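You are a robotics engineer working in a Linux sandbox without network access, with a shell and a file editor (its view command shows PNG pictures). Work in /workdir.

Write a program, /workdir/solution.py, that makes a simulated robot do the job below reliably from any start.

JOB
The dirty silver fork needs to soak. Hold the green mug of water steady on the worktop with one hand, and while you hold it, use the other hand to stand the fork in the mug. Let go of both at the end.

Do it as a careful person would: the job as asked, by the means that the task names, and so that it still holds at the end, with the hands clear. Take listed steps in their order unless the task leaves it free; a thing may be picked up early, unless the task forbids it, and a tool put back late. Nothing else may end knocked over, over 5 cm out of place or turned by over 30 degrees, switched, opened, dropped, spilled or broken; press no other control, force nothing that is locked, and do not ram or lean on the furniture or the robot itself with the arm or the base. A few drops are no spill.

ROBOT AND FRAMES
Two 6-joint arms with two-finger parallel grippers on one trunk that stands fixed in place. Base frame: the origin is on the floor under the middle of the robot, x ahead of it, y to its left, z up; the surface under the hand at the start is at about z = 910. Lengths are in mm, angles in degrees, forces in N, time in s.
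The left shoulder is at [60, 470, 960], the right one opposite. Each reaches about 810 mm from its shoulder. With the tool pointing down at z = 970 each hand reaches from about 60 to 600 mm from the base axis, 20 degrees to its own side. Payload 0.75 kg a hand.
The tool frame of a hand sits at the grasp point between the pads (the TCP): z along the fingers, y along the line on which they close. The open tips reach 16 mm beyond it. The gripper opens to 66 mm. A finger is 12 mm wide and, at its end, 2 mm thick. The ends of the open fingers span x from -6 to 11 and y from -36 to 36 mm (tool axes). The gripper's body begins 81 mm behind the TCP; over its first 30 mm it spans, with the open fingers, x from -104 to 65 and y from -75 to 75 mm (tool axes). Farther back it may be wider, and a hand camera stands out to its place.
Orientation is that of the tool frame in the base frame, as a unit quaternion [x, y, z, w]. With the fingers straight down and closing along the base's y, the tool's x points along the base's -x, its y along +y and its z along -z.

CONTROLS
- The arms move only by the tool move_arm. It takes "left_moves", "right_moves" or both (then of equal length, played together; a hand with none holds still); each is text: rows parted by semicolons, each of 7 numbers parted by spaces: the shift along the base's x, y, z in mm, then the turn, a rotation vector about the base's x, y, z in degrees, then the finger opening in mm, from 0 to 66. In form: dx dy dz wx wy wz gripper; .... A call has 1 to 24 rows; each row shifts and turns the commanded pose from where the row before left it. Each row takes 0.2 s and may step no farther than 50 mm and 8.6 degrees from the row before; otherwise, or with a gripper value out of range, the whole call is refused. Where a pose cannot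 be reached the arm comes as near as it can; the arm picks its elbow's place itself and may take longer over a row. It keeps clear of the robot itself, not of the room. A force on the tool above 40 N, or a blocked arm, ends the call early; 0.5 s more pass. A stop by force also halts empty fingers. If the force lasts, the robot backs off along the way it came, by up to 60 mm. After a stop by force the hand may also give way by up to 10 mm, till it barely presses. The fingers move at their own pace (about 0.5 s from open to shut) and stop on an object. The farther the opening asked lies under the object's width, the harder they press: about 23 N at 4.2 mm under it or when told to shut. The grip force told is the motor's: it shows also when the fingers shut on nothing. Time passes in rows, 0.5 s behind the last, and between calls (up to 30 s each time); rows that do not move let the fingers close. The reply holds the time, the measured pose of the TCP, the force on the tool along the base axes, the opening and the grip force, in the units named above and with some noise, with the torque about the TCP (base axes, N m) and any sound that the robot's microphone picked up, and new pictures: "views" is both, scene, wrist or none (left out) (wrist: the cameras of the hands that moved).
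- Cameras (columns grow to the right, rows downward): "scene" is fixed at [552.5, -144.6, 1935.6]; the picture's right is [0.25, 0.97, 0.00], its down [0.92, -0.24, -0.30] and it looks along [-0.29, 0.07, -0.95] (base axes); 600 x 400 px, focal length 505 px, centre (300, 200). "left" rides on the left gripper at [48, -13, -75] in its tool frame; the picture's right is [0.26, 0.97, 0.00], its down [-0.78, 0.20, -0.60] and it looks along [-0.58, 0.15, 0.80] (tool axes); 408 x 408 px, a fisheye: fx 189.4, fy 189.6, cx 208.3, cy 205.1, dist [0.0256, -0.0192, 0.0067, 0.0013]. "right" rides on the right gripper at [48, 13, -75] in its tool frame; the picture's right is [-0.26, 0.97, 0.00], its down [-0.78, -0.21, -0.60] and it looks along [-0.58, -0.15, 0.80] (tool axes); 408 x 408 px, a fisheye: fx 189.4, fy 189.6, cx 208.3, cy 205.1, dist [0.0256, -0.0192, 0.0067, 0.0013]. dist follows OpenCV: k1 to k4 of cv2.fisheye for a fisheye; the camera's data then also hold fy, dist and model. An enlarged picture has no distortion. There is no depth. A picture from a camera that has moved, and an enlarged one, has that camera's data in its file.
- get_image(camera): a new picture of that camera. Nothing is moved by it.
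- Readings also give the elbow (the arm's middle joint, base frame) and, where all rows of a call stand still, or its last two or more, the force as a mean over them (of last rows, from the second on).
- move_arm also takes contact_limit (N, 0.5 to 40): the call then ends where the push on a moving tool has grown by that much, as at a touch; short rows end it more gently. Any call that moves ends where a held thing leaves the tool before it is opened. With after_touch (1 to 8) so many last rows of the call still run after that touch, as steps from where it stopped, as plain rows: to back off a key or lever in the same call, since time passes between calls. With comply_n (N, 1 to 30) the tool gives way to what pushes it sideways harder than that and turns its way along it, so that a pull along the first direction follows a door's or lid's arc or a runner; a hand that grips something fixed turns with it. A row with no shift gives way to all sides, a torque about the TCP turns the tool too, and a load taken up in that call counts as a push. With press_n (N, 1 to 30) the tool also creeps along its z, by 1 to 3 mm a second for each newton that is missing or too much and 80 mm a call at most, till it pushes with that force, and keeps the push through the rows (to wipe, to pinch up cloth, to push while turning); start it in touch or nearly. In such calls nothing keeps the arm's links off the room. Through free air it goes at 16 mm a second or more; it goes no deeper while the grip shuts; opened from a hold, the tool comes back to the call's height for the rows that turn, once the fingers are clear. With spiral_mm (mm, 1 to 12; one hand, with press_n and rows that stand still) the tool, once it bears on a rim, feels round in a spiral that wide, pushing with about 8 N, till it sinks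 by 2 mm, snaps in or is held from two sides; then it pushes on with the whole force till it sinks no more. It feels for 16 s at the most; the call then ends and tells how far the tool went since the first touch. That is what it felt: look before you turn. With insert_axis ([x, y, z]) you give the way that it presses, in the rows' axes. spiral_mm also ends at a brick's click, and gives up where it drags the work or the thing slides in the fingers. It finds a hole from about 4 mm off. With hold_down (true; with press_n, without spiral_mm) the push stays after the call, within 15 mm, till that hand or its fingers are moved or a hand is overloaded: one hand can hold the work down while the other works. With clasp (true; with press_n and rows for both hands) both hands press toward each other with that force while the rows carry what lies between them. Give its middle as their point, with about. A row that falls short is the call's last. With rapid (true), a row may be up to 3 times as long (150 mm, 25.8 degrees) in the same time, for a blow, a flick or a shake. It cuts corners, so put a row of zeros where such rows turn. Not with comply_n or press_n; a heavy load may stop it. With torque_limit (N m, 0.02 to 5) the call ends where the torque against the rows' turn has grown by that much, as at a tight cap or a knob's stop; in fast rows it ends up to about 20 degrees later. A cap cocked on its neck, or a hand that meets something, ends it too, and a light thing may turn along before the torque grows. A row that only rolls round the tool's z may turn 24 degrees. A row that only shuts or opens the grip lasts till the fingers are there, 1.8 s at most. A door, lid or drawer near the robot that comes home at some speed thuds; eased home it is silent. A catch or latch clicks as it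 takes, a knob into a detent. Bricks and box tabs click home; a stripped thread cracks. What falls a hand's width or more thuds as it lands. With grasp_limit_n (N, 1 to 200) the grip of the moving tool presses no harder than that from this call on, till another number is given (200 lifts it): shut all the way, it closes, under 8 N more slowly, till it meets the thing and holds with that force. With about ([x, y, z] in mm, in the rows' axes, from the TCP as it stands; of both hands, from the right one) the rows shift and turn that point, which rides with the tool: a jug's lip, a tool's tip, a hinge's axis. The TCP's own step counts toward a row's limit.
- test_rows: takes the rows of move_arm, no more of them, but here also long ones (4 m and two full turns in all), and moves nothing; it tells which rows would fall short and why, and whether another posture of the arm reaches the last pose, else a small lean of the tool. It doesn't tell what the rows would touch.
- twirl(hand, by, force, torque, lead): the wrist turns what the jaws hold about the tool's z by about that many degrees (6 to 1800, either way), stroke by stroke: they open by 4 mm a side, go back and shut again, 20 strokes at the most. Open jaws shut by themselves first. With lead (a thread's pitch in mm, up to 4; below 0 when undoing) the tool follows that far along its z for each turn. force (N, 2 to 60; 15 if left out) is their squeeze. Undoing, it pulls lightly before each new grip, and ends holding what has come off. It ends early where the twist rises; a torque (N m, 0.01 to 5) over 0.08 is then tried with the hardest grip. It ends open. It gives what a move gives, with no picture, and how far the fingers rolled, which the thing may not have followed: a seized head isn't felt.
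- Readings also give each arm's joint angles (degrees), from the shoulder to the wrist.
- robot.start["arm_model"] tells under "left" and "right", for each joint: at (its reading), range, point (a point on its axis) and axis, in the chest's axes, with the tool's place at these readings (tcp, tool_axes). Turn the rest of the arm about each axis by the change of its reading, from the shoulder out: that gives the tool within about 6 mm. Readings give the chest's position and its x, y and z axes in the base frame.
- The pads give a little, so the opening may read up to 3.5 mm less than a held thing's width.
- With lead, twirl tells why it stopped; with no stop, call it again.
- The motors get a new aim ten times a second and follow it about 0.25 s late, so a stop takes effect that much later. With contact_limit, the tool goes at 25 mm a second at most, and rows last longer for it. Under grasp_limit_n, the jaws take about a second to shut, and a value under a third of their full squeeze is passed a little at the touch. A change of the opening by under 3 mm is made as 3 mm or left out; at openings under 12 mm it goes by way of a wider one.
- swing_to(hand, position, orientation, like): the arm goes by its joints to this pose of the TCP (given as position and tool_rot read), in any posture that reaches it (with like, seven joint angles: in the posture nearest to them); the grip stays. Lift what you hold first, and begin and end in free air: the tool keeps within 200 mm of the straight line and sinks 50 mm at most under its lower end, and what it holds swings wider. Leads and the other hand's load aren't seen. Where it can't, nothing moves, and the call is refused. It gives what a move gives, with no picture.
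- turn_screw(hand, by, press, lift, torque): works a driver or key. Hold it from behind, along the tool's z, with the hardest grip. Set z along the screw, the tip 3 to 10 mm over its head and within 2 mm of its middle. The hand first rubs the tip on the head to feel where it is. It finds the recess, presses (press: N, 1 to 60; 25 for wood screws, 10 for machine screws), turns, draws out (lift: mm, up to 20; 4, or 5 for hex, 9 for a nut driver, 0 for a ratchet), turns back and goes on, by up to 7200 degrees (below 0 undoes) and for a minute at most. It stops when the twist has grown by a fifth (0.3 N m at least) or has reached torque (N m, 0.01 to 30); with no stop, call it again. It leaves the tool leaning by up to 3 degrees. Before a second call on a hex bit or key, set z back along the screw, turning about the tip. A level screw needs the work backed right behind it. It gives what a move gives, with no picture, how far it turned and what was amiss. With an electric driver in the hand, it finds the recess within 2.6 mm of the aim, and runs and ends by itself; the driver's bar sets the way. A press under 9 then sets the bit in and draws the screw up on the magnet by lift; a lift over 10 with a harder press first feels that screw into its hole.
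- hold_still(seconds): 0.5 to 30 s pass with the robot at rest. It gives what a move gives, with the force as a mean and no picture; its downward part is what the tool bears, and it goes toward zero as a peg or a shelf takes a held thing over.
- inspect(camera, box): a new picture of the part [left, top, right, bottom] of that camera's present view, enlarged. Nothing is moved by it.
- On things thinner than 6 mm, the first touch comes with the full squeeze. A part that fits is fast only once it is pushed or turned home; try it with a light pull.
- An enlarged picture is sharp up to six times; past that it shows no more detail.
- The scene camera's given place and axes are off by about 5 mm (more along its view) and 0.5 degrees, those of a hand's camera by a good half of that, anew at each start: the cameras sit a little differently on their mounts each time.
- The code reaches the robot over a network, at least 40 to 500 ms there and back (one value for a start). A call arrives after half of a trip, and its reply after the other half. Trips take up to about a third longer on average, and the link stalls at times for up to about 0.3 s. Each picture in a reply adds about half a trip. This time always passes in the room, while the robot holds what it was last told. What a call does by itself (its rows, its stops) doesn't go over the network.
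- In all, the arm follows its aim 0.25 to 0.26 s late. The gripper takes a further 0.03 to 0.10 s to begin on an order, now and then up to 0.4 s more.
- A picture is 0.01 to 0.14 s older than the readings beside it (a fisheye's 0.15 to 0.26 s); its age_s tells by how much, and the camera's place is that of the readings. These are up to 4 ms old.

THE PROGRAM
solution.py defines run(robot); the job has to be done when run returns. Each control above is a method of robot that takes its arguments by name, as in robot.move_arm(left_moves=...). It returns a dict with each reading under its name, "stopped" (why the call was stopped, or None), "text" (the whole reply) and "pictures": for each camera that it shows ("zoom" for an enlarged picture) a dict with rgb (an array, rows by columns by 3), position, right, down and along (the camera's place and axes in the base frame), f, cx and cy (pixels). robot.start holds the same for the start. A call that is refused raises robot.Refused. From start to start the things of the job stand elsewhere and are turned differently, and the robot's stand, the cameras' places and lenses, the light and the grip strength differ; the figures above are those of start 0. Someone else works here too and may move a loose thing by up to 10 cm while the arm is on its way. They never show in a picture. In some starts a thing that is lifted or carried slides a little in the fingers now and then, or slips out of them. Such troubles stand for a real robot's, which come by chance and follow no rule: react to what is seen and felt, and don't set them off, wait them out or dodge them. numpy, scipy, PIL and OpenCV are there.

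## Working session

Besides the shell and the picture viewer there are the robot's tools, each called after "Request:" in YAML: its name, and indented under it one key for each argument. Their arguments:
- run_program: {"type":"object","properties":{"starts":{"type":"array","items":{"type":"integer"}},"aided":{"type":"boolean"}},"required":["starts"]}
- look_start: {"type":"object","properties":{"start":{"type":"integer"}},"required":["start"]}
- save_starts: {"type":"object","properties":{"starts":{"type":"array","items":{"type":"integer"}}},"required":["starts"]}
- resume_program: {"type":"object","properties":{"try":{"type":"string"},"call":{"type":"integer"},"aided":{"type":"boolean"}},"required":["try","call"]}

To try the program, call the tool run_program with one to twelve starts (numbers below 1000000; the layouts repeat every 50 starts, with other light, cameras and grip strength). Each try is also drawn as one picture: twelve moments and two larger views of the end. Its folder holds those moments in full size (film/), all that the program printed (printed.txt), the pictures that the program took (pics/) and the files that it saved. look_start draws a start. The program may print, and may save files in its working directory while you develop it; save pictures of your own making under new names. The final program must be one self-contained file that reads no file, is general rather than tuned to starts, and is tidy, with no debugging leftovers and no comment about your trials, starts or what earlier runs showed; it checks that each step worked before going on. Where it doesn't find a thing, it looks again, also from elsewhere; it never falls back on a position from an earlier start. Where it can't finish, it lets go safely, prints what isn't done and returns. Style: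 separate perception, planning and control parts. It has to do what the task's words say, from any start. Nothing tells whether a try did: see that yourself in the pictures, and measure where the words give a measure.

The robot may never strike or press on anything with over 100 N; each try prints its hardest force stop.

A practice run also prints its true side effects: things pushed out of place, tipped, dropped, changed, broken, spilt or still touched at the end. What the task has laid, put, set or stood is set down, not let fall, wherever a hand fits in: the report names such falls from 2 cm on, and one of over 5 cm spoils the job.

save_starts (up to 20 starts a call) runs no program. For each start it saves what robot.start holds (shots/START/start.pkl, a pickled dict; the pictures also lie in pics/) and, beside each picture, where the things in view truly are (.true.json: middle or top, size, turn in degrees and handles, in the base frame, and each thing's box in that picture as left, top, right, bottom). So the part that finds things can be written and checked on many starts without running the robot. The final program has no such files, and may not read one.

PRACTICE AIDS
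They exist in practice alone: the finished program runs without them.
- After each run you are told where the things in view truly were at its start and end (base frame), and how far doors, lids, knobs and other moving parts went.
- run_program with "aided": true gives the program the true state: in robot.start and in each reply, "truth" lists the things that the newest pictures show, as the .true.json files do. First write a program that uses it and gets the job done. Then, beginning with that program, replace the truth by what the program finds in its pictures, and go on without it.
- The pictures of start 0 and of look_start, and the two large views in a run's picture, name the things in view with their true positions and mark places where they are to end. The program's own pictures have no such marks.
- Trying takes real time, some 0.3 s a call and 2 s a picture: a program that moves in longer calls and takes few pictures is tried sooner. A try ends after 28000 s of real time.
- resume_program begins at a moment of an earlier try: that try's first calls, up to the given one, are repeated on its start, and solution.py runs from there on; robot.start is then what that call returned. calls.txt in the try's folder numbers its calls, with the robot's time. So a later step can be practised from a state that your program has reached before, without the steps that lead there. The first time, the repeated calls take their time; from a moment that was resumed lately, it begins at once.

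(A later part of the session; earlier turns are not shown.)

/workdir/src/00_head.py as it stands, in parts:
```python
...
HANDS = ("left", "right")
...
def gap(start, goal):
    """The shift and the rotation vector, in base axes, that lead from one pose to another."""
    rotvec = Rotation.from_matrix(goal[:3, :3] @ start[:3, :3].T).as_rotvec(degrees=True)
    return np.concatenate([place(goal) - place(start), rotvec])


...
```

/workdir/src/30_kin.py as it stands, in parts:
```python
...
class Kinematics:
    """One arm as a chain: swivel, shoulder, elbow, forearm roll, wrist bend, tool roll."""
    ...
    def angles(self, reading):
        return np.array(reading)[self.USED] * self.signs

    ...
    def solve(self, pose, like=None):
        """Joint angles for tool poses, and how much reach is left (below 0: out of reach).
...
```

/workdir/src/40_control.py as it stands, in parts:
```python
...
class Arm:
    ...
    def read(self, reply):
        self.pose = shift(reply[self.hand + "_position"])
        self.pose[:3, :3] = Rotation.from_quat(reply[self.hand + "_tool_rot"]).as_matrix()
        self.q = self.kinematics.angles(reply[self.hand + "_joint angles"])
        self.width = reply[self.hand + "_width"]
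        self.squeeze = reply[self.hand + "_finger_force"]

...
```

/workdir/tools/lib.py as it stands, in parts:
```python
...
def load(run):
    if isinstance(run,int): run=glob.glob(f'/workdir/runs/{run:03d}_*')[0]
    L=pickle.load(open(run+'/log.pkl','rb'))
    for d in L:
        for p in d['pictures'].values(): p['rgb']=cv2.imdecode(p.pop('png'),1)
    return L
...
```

```bash
cd /workdir && cat src/30_kin.py src/31_plan.py
```

```text
# ======================================================================================
# Planning
# ======================================================================================

class Kinematics:
    """One arm as a chain: swivel, shoulder, elbow, forearm roll, wrist bend, tool roll."""

    TOOL_AT_ZERO = np.array([[0, 0, 1, 0], [0, 1, 0, 0], [-1, 0, 0, 0], [0, 0, 0, 1]], float)
    USED = [0, 1, 3, 4, 5, 6]

    def __init__(self, hand, start):
        model = start["arm_model"][hand]
        points = np.array(model["point"]) + start["chest position"]
        shoulder, elbow, wrist = points[[1, 3, 5]]
        self.hand, self.shoulder = hand, shoulder
        self.upper, self.fore = np.linalg.norm(elbow - shoulder), np.linalg.norm(wrist - elbow)
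        self.palm = np.linalg.norm(np.add(model["tcp"], start["chest position"]) - wrist)
        mirror = np.sign(model["axis"][0][2])
        self.signs = np.array([mirror, 1, 1, mirror, 1, mirror])
        self.low, self.high = np.array(model["range"])[self.USED].T
        at = self.angles(model["at"])
        upper = elbow - shoulder
        self.crook = np.degrees(np.arctan2(upper @ heading(at[0]), upper[2])) - at[1]

    def angles(self, reading):
        return np.array(reading)[self.USED] * self.signs

    def joints(self, q):
        """Where the elbow and the wrist are."""
        out = heading(q[..., 0])
        lean, dip = np.radians(q[..., 1:2] + self.crook), np.radians(q[..., 1:2] + q[..., 2:3] - 90)
        elbow = self.shoulder + self.upper * (np.sin(lean) * out + np.cos(lean) * Z)
        return elbow, elbow + self.fore * (np.cos(dip) * out - np.sin(dip) * Z)

    def forward(self, q):
        q = np.asarray(q, float)
        return (shift(self.joints(q)[1]) @ about(Z, q[..., 0]) @ about(Y, q[..., 1] + q[..., 2] - 90)
                @ about(X, q[..., 3]) @ about(Y, q[..., 4]) @ about(X, q[..., 5])
                @ self.TOOL_AT_ZERO @ shift(self.palm * Z))

    def solve(self, pose, like=None):
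        """Joint angles for tool poses, and how much reach is left (below 0: out of reach).

        Of the wrist's two postures it is the one with the less rolled forearm, or the one
        that is nearer to the angles in like."""
        offset = place(pose) - self.palm * pose[..., :3, 2] - self.shoulder
        distance = np.linalg.norm(offset, axis=-1)
        a, b = self.upper, self.fore
        span = np.clip(distance, abs(a - b) + 1, a + b)
        inner = np.degrees(np.arccos(np.clip((a * a + b * b - span ** 2) / (2 * a * b), -1, 1)))
        rise = np.degrees(np.arcsin(offset[..., 2] / distance)
                          + np.arccos(np.clip((a * a + span ** 2 - b * b) / (2 * a * span), -1, 1)))
        swivel, shoulder, elbow = bearing(offset), 90 - rise - self.crook, 180 + self.crook - inner
        m = about(Y, 90 - shoulder - elbow) @ about(Z, -swivel) @ pose @ self.TOOL_AT_ZERO.T
        bend = np.degrees(np.arccos(np.clip(m[..., 0, 0], -1, 1)))
        roll = np.degrees(np.arctan2(m[..., 1, 0], -m[..., 2, 0]))
        spin = np.degrees(np.arctan2(m[..., 0, 1], m[..., 0, 2]))
        first = np.stack([swivel, shoulder, elbow, roll, bend, spin], -1)
        second = np.stack([swivel, shoulder, elbow, wrap(roll + 180), -bend, wrap(spin + 180)], -1)
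        if like is None:
            swap = np.abs(roll) > 135
        else:
            swap = np.abs(second - like).sum(-1) < np.abs(first - like).sum(-1)
        return np.where(swap[..., None], second, first), a + b - distance

    def strain(self, q, spare_reach):
        """A cost that grows toward the limits of the arm and is infinite at them."""
        margin = np.minimum(q - self.low, self.high - q)[..., [0, 1, 3, 4, 5]].min(-1)
        cost = (ramp(margin, 20, 4) + 1.5 * ramp(spare_reach, 55, 8) + 0.8 * ramp(np.abs(q[..., 4]), 22, 0)
                + 0.3 * ramp(-np.abs(q[..., 3]), -80, -140))
        return np.where((margin < 4) | (spare_reach < 5) | (q[..., 2] > self.high[2] - 12), np.inf, cost)

    def balls(self, q, opening, held=None):
        """Balls that cover the gripper, the links, and the fork if it is held at this pose in the tool."""
        tool = self.forward(q)
        elbow, wrist = self.joints(q)
        links = [wrist + t * (elbow - wrist) for t in (0.17, 0.35, 0.55, 0.78, 1.0)]
        links += [elbow + t * (self.shoulder - elbow) for t in (0.25, 0.5)]
        links = np.stack(links, -2)
        parts = [carry_balls(tool, hand_balls(self.hand, opening)),
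                 np.concatenate([links, np.full(links.shape[:-1] + (1,), 38.0)], -1)]
        if held is not None:
            parts.append(carry_balls(tool @ held, fork_balls()))
        return np.concatenate(parts, -2)


def ramp(value, free, full):
    """0 on the far side of free, 1 at full, growing as a square."""
    return np.maximum((free - value) / (free - full), 0.0) ** 2


def clearance(first, second):
    """The least distance between two sets of balls; leading axes are broadcast."""
    middle = np.array([450.0, 0.0, 1000.0, 0.0])
    first, second = (first - middle).astype(np.float32), (second - middle).astype(np.float32)
    a, b = first[..., :3], second[..., :3]
    squares = (a * a).sum(-1)[..., :, None] + (b * b).sum(-1)[..., None, :] - 2 * a @ np.swapaxes(b, -1, -2)
    return (np.sqrt(np.maximum(squares, 0)) - first[..., :, None, 3] - second[..., None, :, 3]).min((-1, -2))


def mug_clearance(balls, mug):
    """The least distance from the balls to the mug, taken as a solid body with its handle."""
    local = carry(inverse(mug), balls[..., :3])
    side, above = np.hypot(local[..., 0], local[..., 1]) - MUG_RADIUS, local[..., 2] - MUG_HEIGHT
    body = np.hypot(np.maximum(side, 0), np.maximum(above, 0)) + np.minimum(np.maximum(side, above), 0)
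    handle = carry_balls(mug, np.column_stack([HANDLE_LINE[::2], np.full(7, HANDLE_WIDTH / 2)]))
    return np.minimum((body - balls[..., 3]).min(-1), clearance(balls, handle))


def height(balls):
    """How far the lowest of the balls is above the worktop."""
    return (balls[..., 2] - balls[..., 3]).min(-1) - WORKTOP


# ---- The ways to take the fork, to hold the mug and to stand the fork in it ----------

FORK_OPENING = 34.0                     # how far the fingers are open round the fork
HOLD_KINDS = ("astride its handle", "through its handle", "by its wall")
HOLD_OPENINGS = (44.0, 30.0, 30.0)      # how far the fingers are open round the mug, for each kind
HOLD_WIDTHS = (14.0, 10.0, 6.0)
BACK_OFF = 65.0                         # from how far back a hand looks at what it is to take
HOVER = 22.0                            # how high the tines wait above the rim
DEPTH = MUG_HEIGHT - MUG_FLOOR


def other(hand):
    return HANDS[1 - HANDS.index(hand)]


def fork_grip(along, pitch, cant, flip):
    """The tool's pose in the fork's frame, with the finger ends down at the worktop.

    along: where the fingers cross the handle; pitch: the angle from the tines' direction down
    to the fingers'; cant: the lean to the side; flip: 180 turns the camera to the other side."""
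    tool = about(X, cant) @ about(Y, pitch) @ Kinematics.TOOL_AT_ZERO @ about(Z, flip)
    slope = np.abs(tool[..., 2, 0])
    tips = np.stack(np.broadcast_arrays(
        along + 3 * tool[..., 0, 2], 0.0, TIP_HALF_WIDTH * slope + 5 * np.abs(tool[..., 2, 1])), -1)
    return shift(tips) @ tool @ shift(-TIP_REACH * Z)


def mug_grips():
    """Ways to hold the mug: tool poses in its frame, their costs, and the index of their kind."""
    slope, swing, flip = grid((25, 35, 45, 55, 65, 78, 90), (-36, -24, -12, 0, 12, 24, 36), (0, 180))
    arc = np.minimum(slope, 58)
    bar = np.array([52.0, 0, 60.5]) + 21.3 * about(Y, -arc)[..., :3, 0]
    astride = (shift(bar) @ about(Z, 180.0) @ about(Y, arc) @ about(Z, swing) @ about(Y, slope - arc), flip,
               0.5 * (swing / 30) ** 2 + 0.3 * ((slope - 45) / 40) ** 2)
    slope, swing, flip = grid((26, 34, 42, 50), (-92, -78, -64, -50, 50, 64, 78, 92), (0, 180))
    through = (shift([72.5, 0, 57.0]) @ about(Z, 180 + swing) @ about(Y, slope), flip,
               0.9 + 0.3 * (swing / 90) ** 2 + 0.3 * ((slope - 30) / 20) ** 2)
    where, side, slope, flip = grid(np.arange(45, 316, 15), (-90, 90), (36, 44, 54, 66, 80), (0, 180))
    wall = (MUG_BORE + 1) * heading(where) + (MUG_HEIGHT - 5) * Z
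    pinch = (shift(wall) @ about(Z, where + side) @ about(Y, slope), flip, 1.8 + 0.4 * ((slope - 60) / 20) ** 2)
    kinds = (astride, through, pinch)
    return (np.concatenate([pose @ Kinematics.TOOL_AT_ZERO @ about(Z, flip) @ shift(-4 * Z) for pose, flip, _ in kinds]),
            np.concatenate([cost + 0.15 * (flip > 0) for _, flip, cost in kinds]),
            np.concatenate([np.full(len(cost), k) for k, (_, _, cost) in enumerate(kinds)]))


def fork_in_mug(facing, toward, lean):
    """The fork's pose with its tips on the mug's floor, relative to the middle of the mug's foot.

    It faces one way, and its handle leans toward another way by the angle lean."""
    upright = about(Z, facing) @ about(Y, 90.0 + FORK_RISE) @ shift(-FORK_TIP)
    aside = 0.5 * DEPTH * np.tan(np.radians(lean))
    tips = MUG_FLOOR * Z - np.asarray(aside)[..., None] * heading(toward) + 5 * heading(facing)
    return shift(tips) @ about(heading(toward + 90), lean) @ upright


def fork_on_way(final, rise):
    """The fork's pose when its tips are this far above their final place, and nearer the middle."""
    share = min(rise / DEPTH, 1.0)
    return shift((spot(final, FORK_TIP) - 5 * final[..., :3, 2]) * [-share, -share, 0] + rise * Z) @ final


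def backed_off(tool, distance=BACK_OFF):
    return tool @ shift(-distance * Z)


def cheapest(cost, count):
    order = np.argsort(cost)[:count]
    return order[np.isfinite(cost[order])]


@dataclass
class Holds:
    """Ways to hold the mug, one in each row."""
    grips: np.ndarray
    costs: np.ndarray
    kinds: np.ndarray
    balls: np.ndarray     # of the arm that holds
    leaving: np.ndarray   # of that arm as it lets go and backs off


@dataclass
class Finish:
    """How the job is ended, once the fork is in a hand."""
    cost: float
    hold: np.ndarray      # the holding tool in the mug's frame
    kind: int
    final: np.ndarray     # the fork, as fork_in_mug gives it
    info: tuple = ()


@dataclass
class Pick:
    """Which hand takes the fork and how; with lay_at, only to lay it there for a better grip."""
    cost: float
    hand: str
    grip: np.ndarray
    lay_at: np.ndarray = None
    info: tuple = ()


class Planner:
    def __init__(self, start):
        self.arms = {hand: Kinematics(hand, start) for hand in HANDS}
        self.worktop = None

    def line(self, hand, poses):
        """Joint angles and the cost for tool poses that are passed in turn (first axis)."""
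        arm = self.arms[hand]
        q, spare = arm.solve(poses, like=arm.solve(poses[0])[0])
        jump = np.abs(np.diff(q, axis=0)).max((0, -1))
        return q, np.where(jump > 100, np.inf, arm.strain(q, spare).max(0) + 0.8 * ramp(-jump, -25, -100))

    def picks(self, hand, tools, mug):
        """The cost of taking the fork, or laying it down, with each of these tool poses."""
        q, cost = self.line(hand, np.stack([tools, backed_off(tools), shift(25 * Z) @ tools]))
        usable = cost < 4
        cost[~usable] = np.inf
        if usable.any():
            balls = self.arms[hand].balls(q[:2, usable], 50.0)
            near, low = mug_clearance(balls, mug).min(0), height(balls[0, :, FINGER_BALLS:])
            cost[usable] += np.where((near < 12) | (low < 8), np.inf,
                                     ramp(near, 45, 12) + 0.7 * ramp(low, 40, 8) + self.worktop.risk(balls[0]))
        return cost

    def holds(self, hand, mug, count=36):
        """The best ways for this hand to hold the mug."""
        arm = self.arms[hand]
        grips, cost, kinds = mug_grips()
        q, strain = self.line(hand, np.stack([mug @ grips, backed_off(mug @ grips)]))
        balls = np.concatenate([arm.balls(q[0, kinds == k], width) for k, width in enumerate(HOLD_WIDTHS)])
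        near, low = mug_clearance(balls[:, FINGER_BALLS:], mug), height(balls[:, FINGER_BALLS:])
        cost += strain + np.where((near < 12) | (low < 20), np.inf, 0.5 * ramp(low, 60, 20) + self.worktop.risk(balls))
        best = np.concatenate([cheapest(np.where(kinds == k, cost, np.inf), count) for k in range(len(HOLD_KINDS))])
        leaving = np.concatenate(list(arm.balls(q[:, best], 30.0)), -2)
        return Holds(grips[best], cost[best], kinds[best], balls[best], leaving)

    def finish(self, hand, held, mug, holds, count=50):
        """The best way to stand the fork, which this hand holds at the pose held, in the held mug."""
        arm, foot = self.arms[hand], shift(place(mug))
        facing, side, lean = np.concatenate([
            grid(np.arange(0, 360, 15), (0, 40, -40, 90, -90, 140, -140, 180), (8, 16, 23)),
            grid(np.arange(0, 360, 5), (0,), (27, 31))], 1)
        final = fork_in_mug(facing, facing + side, lean)
        tools = [foot @ fork_on_way(final, rise) @ inverse(held) for rise in (0, DEPTH / 2, DEPTH + HOVER)]
        q, cost = self.line(hand, np.stack([backed_off(tools[0], 45)] + tools))
        cost += 0.5 * ((lean - 19) / 11) ** 2 + 0.4 * np.abs(np.sin(np.radians(side)))
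        usable = np.flatnonzero(np.isfinite(cost))
        if not len(usable) or not len(holds.costs):
            return None
        balls = arm.balls(q[1, usable], FORK_OPENING)
        near, low = mug_clearance(balls, mug), height(balls)
        cost[usable] += np.where((near < 8) | (low < 25), np.inf,
                                 ramp(near, 25, 8) + 0.5 * ramp(low, 80, 25) + self.worktop.risk(balls))
        spread = [cheapest(np.where(facing // 30 == sector, cost, np.inf), 4) for sector in range(12)]
        best = np.unique(np.concatenate(spread + [cheapest(cost, count // 2)]))
        if not len(best):
            return None
        swept = arm.balls(q[1:, best], FORK_OPENING, held)
        swept[:, :, -len(fork_balls()):, 3] -= 8
        swept = np.concatenate(list(swept), -2)
        at_rest = foot @ fork_in_mug(facing[best], (facing + side)[best], np.full(len(best), 33.0))
        room = np.stack([clearance(one, holds.balls) for one in swept])
        after = clearance(carry_balls(at_rest, fork_balls()[:5])[:, None], holds.leaving[None])
        total = cost[best, None] + holds.costs + 2 * ramp(room, 35, 8) + ramp(after, 35, 8)
        total[(room < 8) | (after < 8)] = np.inf
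        i, j = np.unravel_index(np.argmin(total), total.shape)
        if not np.isfinite(total[i, j]):
            return None
        k = best[i]
        return Finish(total[i, j], holds.grips[j], int(holds.kinds[j]), final[k], ('HTW'[holds.kinds[j]], int(facing[k]), int(side[k]), int(lean[k]), round(float(room[i, j])), round(float(holds.costs[j]), 1), round(float(cost[k]), 1)))

    def useful_grips(self, mug):
        """The grips on the fork with which the job can be ended: (cost, hand, along, pitch, flip)."""
        found = []
        for hand in HANDS:
            holds = self.holds(other(hand), mug)
            for along, pitches, extra in ((-40, (48, 60, 75, 90, 105), 0.0), (-62, (44, 52, 62), 0.8)):
                for pitch, flip in itertools.product(pitches, (180, 0)):
                    finish = self.finish(hand, inverse(fork_grip(along, pitch, 0.0, flip)), mug, holds)
                    if finish:
                        found.append((finish.cost + extra + 0.2 * (flip == 0), hand, along, pitch, flip, finish.info))
                if found and min(found)[0] < 1.5:
                    break
        return sorted(found)

    def pick(self, fork, mug, may_lay=True):
        """The best way to take the fork from where it lies, or None."""
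        grips = self.useful_grips(mug)
        options = []
        cants = np.array([0.0, -5, 5, -10, 10, -15, 15])
        for cost, hand, along, pitch, flip, info in grips:
            tools = fork_grip(along, pitch, cants, flip)
            costs = cost + self.picks(hand, fork @ tools, mug) + (cants / 10) ** 2 * (0.8 if along > -50 else 2.0)
            options.append(Pick(costs.min(), hand, tools[costs.argmin()], None, (along, pitch, flip, int(cants[costs.argmin()])) + info))
        if grips and may_lay and min(o.cost for o in options) > grips[0][0] + 1.5:
            options += self.detours(fork, mug, grips[:6])
        return min((o for o in options if np.isfinite(o.cost)), key=lambda o: o.cost, default=None)

    def detours(self, fork, mug, grips):
        """Ways to lay the fork where one of these grips can take it."""
        x, y, yaw = grid(np.arange(290, 560, 30), np.arange(-330, 331, 30), np.arange(0, 360, 20))
        spots = standing(x, y, yaw)
        balls = carry_balls(spots, fork_balls())
        free = (self.worktop.room(balls, apart_from=fork) > 25) & (mug_clearance(balls, mug) > 50)
        spots = spots[free]
        if not len(spots):
            return []
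        then = np.min([cost + self.picks(hand, spots @ fork_grip(along, pitch, 0.0, flip), mug)
                       for cost, hand, along, pitch, flip, _ in grips], 0)
        then += 1.5 + np.linalg.norm(place(spots) - place(fork), axis=-1) / 600
        best = cheapest(then, 400)
        spots, then = spots[best], then[best]
        along, pitch, cant, flip = grid((-25, 0), (48, 60, 75, 90, 105, 120, 132), (-27, -18, -9, 0, 9, 18, 27), (0, 180))
        tools = fork_grip(along, pitch, cant, flip)
        options = []
        for hand in HANDS:
            first = self.picks(hand, fork @ tools, mug) + (cant / np.where(along < -10, 12, 22)) ** 2 + 0.1 * (along > -10)
            for k in cheapest(first, 24 if len(spots) else 0):
                total = first[k] + then + self.picks(hand, spots @ tools[k], mug)
                q = self.arms[hand].solve(np.concatenate([[fork], spots]) @ tools[k])[0]
                total += np.abs(q[1:] - q[0]).max(-1) / 300
                options.append(Pick(total.min(), hand, tools[k], spots[total.argmin()], ('lay', along[k], pitch[k], cant[k], flip[k], round(first[k], 1), round(then[total.argmin()], 1))))
        return options

    def route(self, hand, start, goal, opening, mug, others, held=None):
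        """Joint angles from start to goal that keep the arm, and the fork in it, clear of things."""
        arm = self.arms[hand]

        def room(q):
            balls = arm.balls(q, opening, held)
            return np.stack([height(balls), mug_clearance(balls, mug), clearance(balls, others),
                             self.worktop.headroom(balls)], -1)

        def trouble(path):
            wanted = np.minimum(room(path[[0, -1]]), 45.0) - 3
            sweep = np.cumsum(np.linalg.norm(np.diff(path, axis=0, prepend=path[:1]) * [2, 2, 2, 1, 1, 1], axis=-1))
            ease = np.minimum(wanted[0] + 0.6 * sweep[:, None], wanted[1] + 0.6 * (sweep[-1] - sweep[:, None]))
            lack = np.maximum(np.minimum(ease, 45.0) - room(path), 0).max(0)
            tool = arm.forward(path)
            cost = lack @ [1, 1, 1, 0.3] + sweep[-1] / 40 + max(place(tool)[:, 2].max() - WORKTOP - 330, 0) / 10
            if held is not None:
                cost += np.maximum(self.worktop.front + 60 - place(tool @ held)[:, 0], 0).max() / 8
            return cost

        def through(*corners):
            legs = [np.linspace(a, b, 2 + int(np.abs(b - a).max() / 4))[1:] for a, b in zip(corners, corners[1:])]
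            return np.concatenate([[corners[0]]] + legs)

        def raised(q, by):
            return np.clip(q + by * np.array([0, -1, -0.2, 0, 0, 0]), arm.low + 4, arm.high - 4)

        paths = [through(start, goal)]
        paths += [through(start, raised((start + goal) / 2, by), goal) for by in (6, 14, 24)]
        paths += [through(start, raised(start, a), raised(goal, b), goal)
                  for a, b in itertools.product((0, 7, 15, 26), repeat=2) if a or b]
        for share, by in itertools.product((0, 1), (0, 10, 22)):
            corner = np.concatenate([(start, goal)[share][:3], (goal, start)[share][3:]])
            paths.append(through(start, raised((start, goal)[0], by), raised(corner, by), raised(goal, by), goal))
        return min(paths, key=trouble)
```

```bash
cd /workdir && cat src/40_control.py tools/aided1.py tools/dev.py tools/lib.py tools/rect.py tools/build.sh tools/last.sh
```

```text
# ======================================================================================
# Control
# ======================================================================================

class Arm:
    """Moves one arm. Its joints are soft, so it keeps the commanded pose apart from the read one."""

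    ROWS = 24

    def __init__(self, robot, kinematics):
        self.robot, self.kinematics, self.hand = robot, kinematics, kinematics.hand
        self.opening = OPEN
        self.read(robot.start)
        self.aim = self.pose.copy()

    def read(self, reply):
        self.pose = shift(reply[self.hand + "_position"])
        self.pose[:3, :3] = Rotation.from_quat(reply[self.hand + "_tool_rot"]).as_matrix()
        self.q = self.kinematics.angles(reply[self.hand + "_joint angles"])
        self.width = reply[self.hand + "_width"]
        self.squeeze = reply[self.hand + "_finger_force"]

    def balls(self, held=None):
        return self.kinematics.balls(self.q, self.width, held)

    def play(self, aims, **options):
        """Command these poses, one a row. Returns why the arm was stopped, or None."""
        for first in range(0, len(aims), self.ROWS):
            part = list(aims[first:first + self.ROWS])
            steps = [gap(a, b) for a, b in zip([self.aim] + part, part)]
            rows = ";".join(" ".join(f"{v:.3f}" for v in (*step, self.opening)) for step in steps)
            reply = self.robot.move_arm(**{self.hand + "_moves": rows}, **options)
            self.read(reply)
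            self.aim = part[-1]
            if reply["stopped"] or "press_n" in options or any("out of reach" in key for key in reply):
                self.aim = self.pose.copy()
            if reply["stopped"]:
                return reply["stopped"]
        return None

    def sweep(self, poses, pace, **options):
        """Pass through the poses at about pace mm a row, easing in and out."""
        poses = [self.aim] + list(poses)
        steps = np.array([gap(a, b) for a, b in zip(poses, poses[1:])])
        lengths = np.maximum(np.linalg.norm(steps[:, :3], axis=1) / pace,
                             np.linalg.norm(steps[:, 3:], axis=1) / min(pace / 3.5, 5.5)) + 1e-6
        marks = np.concatenate([[0], np.cumsum(lengths)])
        rows = int(np.ceil(marks[-1])) + (2 if marks[-1] > 3 else 0)
        speeds = np.minimum(np.minimum(np.arange(rows) + 0.7, rows - 0.3 - np.arange(rows)) / 2, 1)
        aims = []
        for mark in np.cumsum(speeds) / speeds.sum() * marks[-1]:
            k = min(np.searchsorted(marks, mark, "right") - 1, len(steps) - 1)
            aims.append(nudge(poses[k], steps[k] * (mark - marks[k]) / lengths[k]))
        return self.play(aims, **options)

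    def follow(self, path, pace=28.0):
        """Go along a path of joint angles."""
        return self.sweep(self.kinematics.forward(path[1:]), pace)

    def go(self, goal, pace=15.0, within=1.5):
        """Go straight to the goal and take up what the soft joints leave."""
        return self.sweep([goal], pace) or self.settle(goal, within)

    def settle(self, goal, within=1.5, tries=5):
        for _ in range(tries):
            error = gap(self.pose, goal)
            if np.linalg.norm(error[:3]) < within and np.linalg.norm(error[3:]) < within:
                break
            aim = nudge(self.aim, 0.85 * error)
            if np.linalg.norm(place(aim) - place(self.pose)) > 40:
                break
            stopped = self.sweep([aim], 15.0)
            if stopped:
                return stopped
        return None

    def grip(self, opening, rows=3, **options):
        self.opening = opening
        return self.play([self.aim] * rows, **options)


class W:
    front=300
    def risk(s,b): return np.zeros(b.shape[:-2])
    def room(s,b,apart_from=None): return (b[...,0]-b[...,3]).min(-1)-300
    def headroom(s,b): return np.full(b.shape[:-2],99.)
def proj(pic,P):
    d=np.asarray(P,float)-pic['position'];x,y,z=d@pic['right'],d@pic['down'],d@pic['along']
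    if 'dist' in pic:
        r=np.hypot(x,y)+1e-9;t=np.arctan2(r,z);k=pic['dist'];td=t*(1+k[0]*t**2+k[1]*t**4+k[2]*t**6+k[3]*t**8)
        return np.stack([pic['cx']+pic['f']*td*x/r,pic['cy']+pic['fy']*td*y/r],-1)
    return np.stack([pic['cx']+pic['f']*x/z,pic['cy']+pic['f']*y/z],-1)
def run(robot):
    R=Rec(robot)
    try: aided(R)
    finally: R.save()
def aided(R):
    P=Planner(R.start);P.worktop=W();A={h:Arm(R,P.arms[h]) for h in HANDS};R.arms=A
    scene=R.start['pictures']['scene']
    def zoom(cam,pts,pad,tag):
        R.tag=tag
        pic=scene if cam=='scene' else R.get_image(camera=cam)['pictures'][cam]
        u=proj(pic,pts);H,Wd=pic['rgb'].shape[:2];lo=np.clip(u.min(0)-pad,0,[Wd-20,H-20]);hi=np.clip(u.max(0)+pad,lo+20,[Wd,H])
        R.inspect(camera=cam,box=[int(v) for v in (*lo,*hi)]);R.tag=''
    def mugpts(m): return carry(m,[(x,y,z) for x in(-40,78) for y in(-40,40) for z in (0,95)])
    def forkpts(f): return carry(f,fork_balls()[:,:3])
    def travel(h,goal,mug,held=None):
        a=A[h];q=P.arms[h].solve(goal)[0]
        st=a.follow(P.route(h,a.q,q,a.width,mug,A[other(h)].balls(),held))
        if st: print('STOP',st)
        if np.abs(a.q-q).max()>10: print('posture off',a.q,q)
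        a.settle(goal,3)
    def park(h,mug):
        A[h].opening=OPEN
        travel(h,shift([290,470 if h=='left' else -470,1150])@about(Y,90.)@Kinematics.TOOL_AT_ZERO,mug)
    def truth():
        R.tag='survey';T=R.get_image(camera='scene')['truth'];R.tag='';f=true_fork(T)
        return true_mug(T),standing(*f['centre'][:2],f['yaw'])
    def tf():
        f=true_fork(R.truth);m=true_mug(R.truth)
        return (f and (f['centre'],f['yaw'],f['tilt'],f['foot_top_z']), None if m is None else (place(m)[:2],int(yaw_of(m))))
    mug=true_mug(R.start['truth'])
    for h in HANDS: park(h,mug)
    for attempt in range(4):
        mug,fork=truth()
        zoom('scene',mugpts(mug),8,'scene_mug');zoom('scene',forkpts(fork),12,'scene_fork')
        pk=P.pick(fork,mug);print('plan',pk.cost.round(1),pk.hand,[x if isinstance(x,str) else float(x) for x in pk.info],tf())
        a=A[pk.hand];h=pk.hand;tool=fork@pk.grip
        travel(h,backed_off(tool),mug)
        zoom(h,forkpts(fork),15,'pre_fork')
        f=true_fork(R.truth)
        if np.linalg.norm(f['centre'][:2]-place(fork)[:2])>5 or abs(wrap(f['yaw']-yaw_of(fork)))>3:
            print('fork moved',tf());park(h,mug);continue
        a.opening=FORK_OPENING
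        a.go(shift(14*Z)@tool);zoom(h,forkpts(fork),15,'near_fork')
        R.tag='touch';st=a.sweep([shift(-26*Z)@a.aim],2.0,contact_limit=4);print('touch',st and st[:60],gap(tool,a.pose),R.log[-1][h+'_force'])
        R.tag='close';a.grip(0,rows=4);print('closed',a.width,a.squeeze,gap(tool,a.pose),R.log[-1][h+'_force'],tf())
        held=inverse(pk.grip);R.tag='lift'
        a.aim=a.pose.copy()
        a.go(shift(25*Z)@tool,pace=8,within=4);zoom(h,forkpts(a.pose@held),15,'lifted');print('lifted',a.width,tf())
        if a.width<2: park(h,mug);continue
        if pk.lay_at is None: break
        goal=pk.lay_at@pk.grip
        travel(h,shift(25*Z)@goal,mug,held);a.go(shift(10*Z)@goal)
        st=a.sweep([shift(-20*Z)@a.aim],2.0,contact_limit=4);print('laid',st and st[:30],gap(goal,a.pose),a.width)
        a.grip(30);a.go(backed_off(goal),within=6);print(tf(),place(pk.lay_at),yaw_of(pk.lay_at));park(h,mug)
    o=other(h);b=A[o]
    fin=P.finish(h,held,mug,P.holds(o,mug));print('finish',fin.info)
    foot=shift(place(mug));way=lambda r:foot@fork_on_way(fin.final,r)@inverse(held)
    R.tag='carry';travel(h,way(DEPTH+HOVER),mug,held);print('hover',a.width,tf())
    R.tag='';travel(o,backed_off(mug@fin.hold),mug)
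    R.note(held=held,hand=h,mug=mug,fin=vars(fin))
    zoom(o,mugpts(mug),10,'pre_mug');zoom(o,np.vstack([mugpts(mug),forkpts(a.pose@held)]),10,'pre_both')
    m2=true_mug(R.truth)
    if np.linalg.norm(place(m2)-place(mug))>4: print('mug moved',tf());return
    b.opening=HOLD_OPENINGS[fin.kind];R.tag='approach'
    b.go(backed_off(mug@fin.hold,28));zoom(o,mugpts(mug),10,'near_mug');b.go(mug@fin.hold,pace=8)
    R.tag='hold';b.grip(0,rows=6,grasp_limit_n=12);print('hold',b.width,b.squeeze,tf())
    head=forkpts(a.pose@held)[6:]
    zoom('scene',np.vstack([mugpts(mug),head]),8,'hover_scene');zoom(h,forkpts(a.pose@held),15,'hover_own');zoom(o,np.vstack([mugpts(mug),head]),10,'hover_holder')
    print('want',spot(a.pose@held,[0,0,11]),tf())
    R.tag='down';a.go(way(DEPTH/2),pace=10,within=3);a.go(way(14),pace=8,within=2)
    st=a.sweep([shift(-26*Z)@a.aim],2.0,contact_limit=4);print('floor',st and st[:30],gap(way(0),a.pose),a.width,tf())
    R.tag='release';a.grip(FORK_OPENING);print('released',tf())
    a.go(backed_off(way(0),50),pace=8,within=6);zoom('scene',mugpts(mug),25,'stood');print('clear',tf())
    b.grip(30);b.go(backed_off(mug@fin.hold),pace=10,within=6)
    R.tag='end';R.get_image(camera='scene');print('end',tf())
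# ---------------- dev only ----------------
import pickle
class Rec:
    def __init__(s,robot):
        s.r=robot;s.start=robot.start;s.Refused=robot.Refused;s.log=[];s.tag='';s.truth=robot.start.get('truth');s.arms=None;s.seen={}
        s.keep('start',{},robot.start)
    def keep(s,name,kw,r):
        d={k:v for k,v in r.items() if k not in('pictures','text')}
        d['pictures']={c:{**{k:v for k,v in p.items() if k!='rgb'},'png':cv2.imencode('.png',p['rgb'])[1]} for c,p in r.get('pictures',{}).items()}
        d['call']=name;d['kw']=kw;d['tag']=s.tag
        if s.arms: d['aims']={h:a.aim.copy() for h,a in s.arms.items()};d['poses']={h:a.pose.copy() for h,a in s.arms.items()};d['widths']={h:a.width for h,a in s.arms.items()}
        if r.get('truth'): s.truth=r['truth']
        s.log.append(d)
    def __getattr__(s,name):
        def f(**kw):
            r=getattr(s.r,name)(**kw);s.keep(name,kw,r);return r
        return f
    def note(s,**kw): s.log.append(dict(call='note',tag=s.tag,pictures={},**kw))
    def save(s): pickle.dump(s.log,open('log.pkl','wb'))
def true_mug(T):
    m=[t for t in T if t['name']=='dirty mug' and t['foot_top_z'][0]<914.5]
    if m: m=m[0];c=np.array(m['centre'])-18.8*heading(m['yaw']);return standing(c[0],c[1],m['yaw'])
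def true_fork(T):
    f=[t for t in T if t['name']=='dirty fork']
    return f[0] if f else None
np.set_printoptions(precision=1,suppress=True,linewidth=170)
import glob,pickle,json,sys,time
sys.path.insert(0,'/workdir/tools')
for f in sorted(glob.glob('/workdir/src/*.py')): exec(compile(open(f).read(),f,'exec'))
np.set_printoptions(precision=1,suppress=True,linewidth=170)
def shot(s):
    st=pickle.load(open(f'/workdir/shots/{s}/start.pkl','rb'))
    T=json.load(open(f'/workdir/shots/{s}/pics/000_scene.true.json'))['things']
    return st,*true_poses(T)
def true_poses(T):
    m=[t for t in T if t['name']=='dirty mug' and t['foot_top_z'][0]<914]
    f=[t for t in T if t['name']=='dirty fork']
    mug=fork=None
    if m: m=m[0];c=np.array(m['centre'])-18.8*heading(m['yaw']);mug=standing(c[0],c[1],m['yaw'])
    if f: f=f[0];fork=standing(*f['centre'][:2],f['yaw'])
    return mug,fork
from mont import mont
def load(run):
    if isinstance(run,int): run=glob.glob(f'/workdir/runs/{run:03d}_*')[0]
    L=pickle.load(open(run+'/log.pkl','rb'))
    for d in L:
        for p in d['pictures'].values(): p['rgb']=cv2.imdecode(p.pop('png'),1)
    return L
def pics(L,tag): return [(d,p) for d in L if d['tag']==tag for c,p in d['pictures'].items() if c=='zoom']
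def bgr(p): return p['rgb'][:,:,::-1].copy()
import json,cv2,numpy as np,sys
sys.path.insert(0,'/workdir/tools')
from base import *
from mont import mont
def load(f):
    p=json.load(open(f.replace('.png','.json')))
    for k in ('position','right','down','along','dist'):
        if k in p: p[k]=np.array(p[k],float)
    p['rgb']=cv2.imread(f)[:,:,::-1].copy();return p
def proj(pic,P):
    d=np.asarray(P,float)-pic['position'];x,y,z=d@pic['right'],d@pic['down'],d@pic['along']
    if 'dist' in pic:
        r=np.hypot(x,y)+1e-9;t=np.arctan2(r,z);k=pic['dist'];td=t*(1+k[0]*t**2+k[1]*t**4+k[2]*t**6+k[3]*t**8)
        return np.stack([pic['cx']+pic['f']*td*x/r,pic['cy']+pic['fy']*td*y/r],-1)
    return np.stack([pic['cx']+pic['f']*x/z,pic['cy']+pic['f']*y/z],-1)
def rect(pic,o,a,b,ar,br,sc=3,grid=20,gain=1):
    A,B=np.meshgrid(np.arange(ar[0],ar[1],1/sc),np.arange(br[1],br[0],-1/sc))
    u=proj(pic,np.asarray(o)+A[...,None]*np.asarray(a)+B[...,None]*np.asarray(b)).astype(np.float32)
    im=cv2.convertScaleAbs(cv2.remap(pic['rgb'][:,:,::-1].copy(),u[...,0],u[...,1],cv2.INTER_CUBIC),alpha=gain)
    if grid:
        for x in range(int(np.ceil(ar[0]/grid))*grid,ar[1],grid):
            X=int((x-ar[0])*sc);im[::3,X]=(0,255,255);cv2.putText(im,str(x),(X+1,10),0,0.35,(0,0,255),1)
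        for y in range(int(np.ceil(br[0]/grid))*grid,br[1],grid):
            Y=min(im.shape[0]-1,int((br[1]-y)*sc));im[Y,::3]=(0,255,255);cv2.putText(im,str(y),(0,Y-1),0,0.35,(0,0,255),1)
    return im
#!/bin/bash
cd /workdir; cat src/*.py "$@" > solution.py
#!/bin/bash
cd /workdir; for d in $(ls -d runs/* | tail -${1:-1}); do echo "== $d"; cut -c1-${2:-220} $d/printed.txt; done
```

View /workdir/start0/pics/000_scene.png

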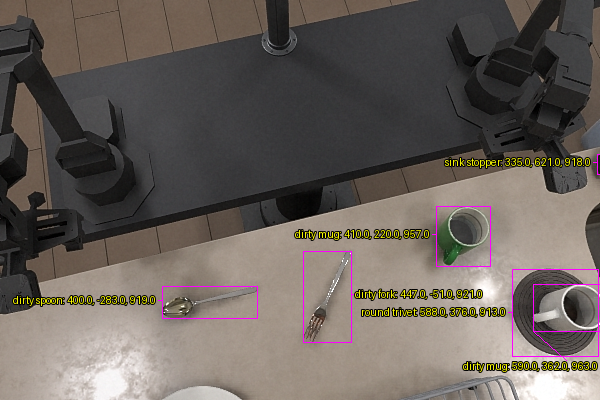

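```bash
cd /workdir && ls runs runs/007* && cat tools/mont.py && nproc && free -g && cat shots/3/pics/000_scene.true.json | head -c 2500
```

```text
runs:
003_start0
004_start0
005_start2
006_start3
007_start3

runs/007_start3:
calls.txt
film
film.png
log.pkl
pics
printed.txt
solution.py
import sys,cv2,numpy as np
def mont(ims,cols,labels=None):
    h=max(i.shape[0] for i in ims);w=max(i.shape[1] for i in ims)
    rows=(len(ims)+cols-1)//cols
    M=np.zeros((rows*h,cols*w,3),np.uint8)
    for k,i in enumerate(ims):
        i=i.copy()
        if labels: cv2.putText(i,str(labels[k]),(5,18),0,0.6,(0,255,255),2)
        M[k//cols*h:k//cols*h+i.shape[0],k%cols*w:k%cols*w+i.shape[1]]=i
    return M
if __name__=='__main__':
    out=sys.argv[1];cols=int(sys.argv[2]);fs=sys.argv[3:]
    cv2.imwrite(out,mont([cv2.imread(f) for f in fs],cols,[f[-28:] for f in fs]))
2
               total        used        free      shared  buff/cache   available
Mem:               3           0           3           0           0           3
Swap:              0           0           0
{"time_s": 0.0, "things": [{"name": "dirty mug", "centre": [514.0, 119.0, 957.0], "size": [116.0, 78.0, 95.0], "yaw": 100.0, "tilt": 0, "foot_top_z": [910.0, 1005.0], "handles": [[505.0, 171.0, 965.0]], "box": [200, 296, 268, 347]}, {"name": "dirty fork", "centre": [317.0, -101.0, 921.0], "size": [195.0, 25.0, 22.0], "yaw": 44.0, "tilt": 0, "foot_top_z": [910.0, 932.0], "handles": [[297.0, -120.0, 917.0]], "box": [81, 206, 155, 269]}, {"name": "mug coffee", "top": [517.0, 101.0, 917.0], "size": [51.0, 51.0], "yaw": 100.0}, {"name": "sink stopper", "centre": [285.0, 621.0, 918.0], "size": [89.0, 89.0, 17.0], "yaw": -105.0, "tilt": 0, "foot_top_z": [910.0, 927.0], "box": [455, 153, 499, 194]}, {"name": "dirty spoon",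 "centre": [350.0, -436.0, 919.0], "size": [189.0, 39.0, 18.0], "yaw": -90.0, "tilt": 0, "foot_top_z": [910.0, 928.0], "handles": [[350.0, -410.0, 918.0]]}]}
```

```bash
cd /workdir && tail -40 runs/007_start3/solution.py && cat runs/007_start3/printed.txt | cut -c1-400 | head -60
```

```text
        s.keep('start',{},robot.start)
    def keep(s,name,kw,r):
        d={k:v for k,v in r.items() if k not in('pictures','text')}
        d['pictures']={c:{**{k:v for k,v in p.items() if k!='rgb'},'png':cv2.imencode('.png',p['rgb'])[1]} for c,p in r.get('pictures',{}).items()}
        d['call']=name;d['kw']=kw;d['tag']=s.tag
        if s.arms: d['aims']={h:a.aim.copy() for h,a in s.arms.items()};d['poses']={h:a.pose.copy() for h,a in s.arms.items()};d['widths']={h:a.width for h,a in s.arms.items()}
        if r.get('truth'): s.truth=r['truth']
        s.log.append(d)
    def __getattr__(s,name):
        def f(**kw):
            r=getattr(s.r,name)(**kw);s.keep(name,kw,r);return r
        return f
    def note(s,**kw): s.log.append(dict(call='note',tag=s.tag,pictures={},**kw))
    def save(s): pickle.dump(s.log,open('log.pkl','wb'))
def true_mug(T):
    m=[t for t in T if t['name']=='dirty mug' and t['foot_top_z'][0]<914.5]
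    if m: m=m[0];c=np.array(m['centre'])-18.8*heading(m['yaw']);return standing(c[0],c[1],m['yaw'])
def true_fork(T):
    f=[t for t in T if t['name']=='dirty fork']
    return f[0] if f else None
np.set_printoptions(precision=1,suppress=True,linewidth=170)
def run(robot):
    R=Rec(robot);P=Planner(R.start);A={h:Arm(R,P.arms[h]) for h in HANDS};R.arms=A;a=A['right']
    def pr(t): 
        d=R.log[-1];print(t,'z',round(a.pose[2,3]-z0,1),'aim',round(a.aim[2,3]-z0,1),'xy',place(a.pose)[:2]-place(tool)[:2],d['right_force'],d.get('right_mean force'),round(a.width,1),d['clock'],[(k,v) for k,v in d.items() if 'press' in k or 'crept' in k or 'creep' in k])
    for xy,az,el in (((330,-280),40,60),((480,-120),40,70)):
        tool=standing(*xy,az)@fork_grip(0,el,0.,0);z0=tool[2,3]
        a.opening=30
        a.follow(np.linspace(a.q,P.arms['right'].solve(shift(80*Z)@tool)[0],20))
        a.go(shift(12*Z)@tool);pr('above')
        for i in range(11):
            a.play([shift(-3*Z)@a.aim]);pr('step')
        a.go(shift(40*Z)@tool);a.go(shift(12*Z)@tool);pr('above')
        for i in range(2):
            r=R.move_arm(right_moves=';'.join(['0 0 0 0 0 0 30']*8),press_n=3,insert_axis=[0,0,-1]);a.read(r);pr('press')
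        print([l for l in r['text'].split('\n') if not l.startswith(('left_','right_','chest'))])
        r=R.move_arm(right_moves=';'.join(['0 0 0 0 0 0 0']*4),press_n=3,insert_axis=[0,0,-1]);a.read(r);pr('close')
        a.read(R.hold_still(seconds=1));pr('still')
        a.aim=a.pose.copy();a.sweep([shift(60*Z)@a.aim],15);pr('up')
    R.save()
above z 11.8 aim 1.6 xy [ 0.5 -0.2] [2.6, -1.5, 8.7] None 30.1 7.1 []
step z 7.9 aim -1.4 xy [0.2 0.3] [1.9, -1.2, 7.8] None 30.1 8.1 []
step z 4.5 aim -4.4 xy [-0.3  0.2] [0.5, 0.6, 8.3] None 30.1 9.0 []
step z 0.7 aim -7.4 xy [ 0.1 -0. ] [0.2, -1.7, 6.5] None 30.1 10.2 []
step z 0.3 aim -10.4 xy [0.3 0.2] [0.3, -3.2, 12.2] None 30.1 11.1 []
step z 0.2 aim -13.4 xy [0.8 0.7] [-4.3, -5.5, 20.2] None 30.1 12.0 []
step z 0.1 aim -16.4 xy [1.  0.8] [-7.1, -9.0, 27.5] None 30.1 13.0 []
step z 0.3 aim 0.3 xy [1.3 1.1] [-3.3, -1.9, -3.0] None 30.1 14.2 []
step z 0.7 aim -2.7 xy [2.3 1.8] [-1.7, -0.2, 6.1] None 30.1 15.1 []
step z 0.3 aim -5.7 xy [3.3 2.5] [-0.4, 0.3, 10.8] None 30.1 16.1 []
step z 0.2 aim -8.7 xy [3.6 2.8] [-3.3, -2.9, 19.8] None 29.8 17.0 []
step z 0.1 aim -11.7 xy [3.8 2.9] [-6.9, -6.7, 27.4] None 30.1 17.9 []
above z 10.8 aim 7.6 xy [-0.1  0.9] [-0.8, -0.5, 2.1] None 30.1 25.1 []
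press z 2.8 aim 7.6 xy [-0.2 -0. ] [0.5, 0.7, 8.5] [0.66, 1.18, 7.25] 30.1 27.6 []
press z 0.1 aim 7.6 xy [-0. -0.] [0.4, 0.0, 2.9] [-0.27, -0.51, 8.53] 30.1 29.9 []
['clock: 29.9', "right joints allow a turn about the tool's z of: [180.0, -160.0]", 'stops so far: 1, the hardest at 45 N']
close z 0.0 aim 7.6 xy [ 0.1 -0.1] [-2.0, -1.7, 18.2] [-0.36, -0.46, 9.92] 0.0 31.6 []
still z 0.0 aim 7.6 xy [ 0.1 -0.1] [-3.7, -2.3, 17.9] [-3.46, -2.61, 17.7] 0.0 33.3 []
up z 43.2 aim 60.0 xy [-2.6 -2.1] [0.6, 0.9, -11.7] None 30.1 35.5 []
above z 8.4 aim 35.0 xy [-0.1  0.1] [-0.6, 0.1, -5.0] None 30.1 45.2 []
step z 9.1 aim 32.0 xy [0.9 0.9] [4.3, 4.0, -0.9] None 30.1 46.1 []
step z 9.8 aim 29.0 xy [2.2 1.8] [8.9, 8.1, 2.2] None 30.1 47.1 []
step z 8.4 aim 26.0 xy [2.3 1.7] [10.7, 10.8, 3.7] None 30.1 48.0 []
step z 6.8 aim 23.0 xy [2.8 1.7] [10.7, 8.6, 3.9] None 30.1 48.9 []
step z 5.5 aim 20.0 xy [2.9 1.5] [8.7, 7.8, 4.0] None 30.1 49.9 []
step z 2.8 aim 17.0 xy [2.  1.2] [8.0, 6.6, 4.2] None 30.1 50.8 []
step z 2.7 aim 14.0 xy [2.9 1.5] [7.1, 5.9, 5.0] None 30.1 51.7 []
step z 1.7 aim 11.0 xy [3.  1.9] [6.1, 4.0, 6.2] None 30.1 52.7 []
step z 0.6 aim 8.0 xy [3.3 1.9] [7.1, 5.6, 9.9] None 30.1 53.6 []
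step z 0.6 aim 5.0 xy [3.5 2. ] [3.8, 2.6, 12.1] None 29.8 54.5 []
step z 0.5 aim 2.0 xy [3.4 1.9] [6.4, 5.5, 16.6] None 29.8 55.5 []
above z 5.9 aim 37.7 xy [ 0.8 -2.8] [-0.5, -1.4, -8.0] None 30.1 62.6 []
press z 0.6 aim 37.7 xy [ 2.8 -0.6] [10.4, 7.5, 7.0] [9.01, 7.21, 1.35] 30.1 64.9 []
press z 0.6 aim 37.7 xy [ 2.9 -0.5] [7.8, 6.9, 8.8] [9.11, 7.63, 9.54] 29.8 67.2 []
['clock: 67.2', "right joints allow a turn about the tool's z of: [170.0, -170.0]", 'stops so far: 1, the hardest at 45 N']
close z 0.5 aim 37.7 xy [2.4 0.8] [10.6, 8.0, 11.1] [10.19, 8.38, 9.36] 0.0 69.0 []
still z 0.6 aim 37.7 xy [2.4 0.7] [9.1, 6.9, 10.2] [9.09, 7.84, 9.59] 0.0 70.7 []
up z 36.9 aim 60.6 xy [ 2.3 -1.9] [-0.4, -0.6, -9.5] None 30.1 72.8 []
```

```bash
cd /workdir && cat > /tmp/j.py <<'E'
exec(open('/workdir/tools/lib.py').read())
for r in (5,6):
    L=load(r);st=L[0];K={h:Kinematics(h,st) for h in HANDS}
    prev={}
    for i,d in enumerate(L[:-1]):
        if d['call']!='move_arm': continue
        n=L[i+1]
        for h in HANDS:
            if h+'_moves' in d['kw'] and 'aims' in n:
                q=K[h].angles(d[h+'_joint angles']);qa=K[h].solve(n['aims'][h],like=q)[0];qp=K[h].solve(n['poses'][h],like=q)[0]
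                if h in prev: print(r,i,h[0],'q',q,'dq',q-prev[h],'err',qa-qp,'xyz',gap(n['poses'][h],n['aims'][h])[:3], 'S' if d['stopped'] else '')
                prev[h]=q
E
python3 /tmp/j.py | cut -c1-200 | head -70
```

```text
Traceback (most recent call last):
  File "/tmp/j.py", line 3, in <module>
    L=load(r);st=L[0];K={h:Kinematics(h,st) for h in HANDS}
  File "<string>", line 19, in load
FileNotFoundError: [Errno 2] No such file or directory: '/workdir/runs/005_start2/log.pkl'
```

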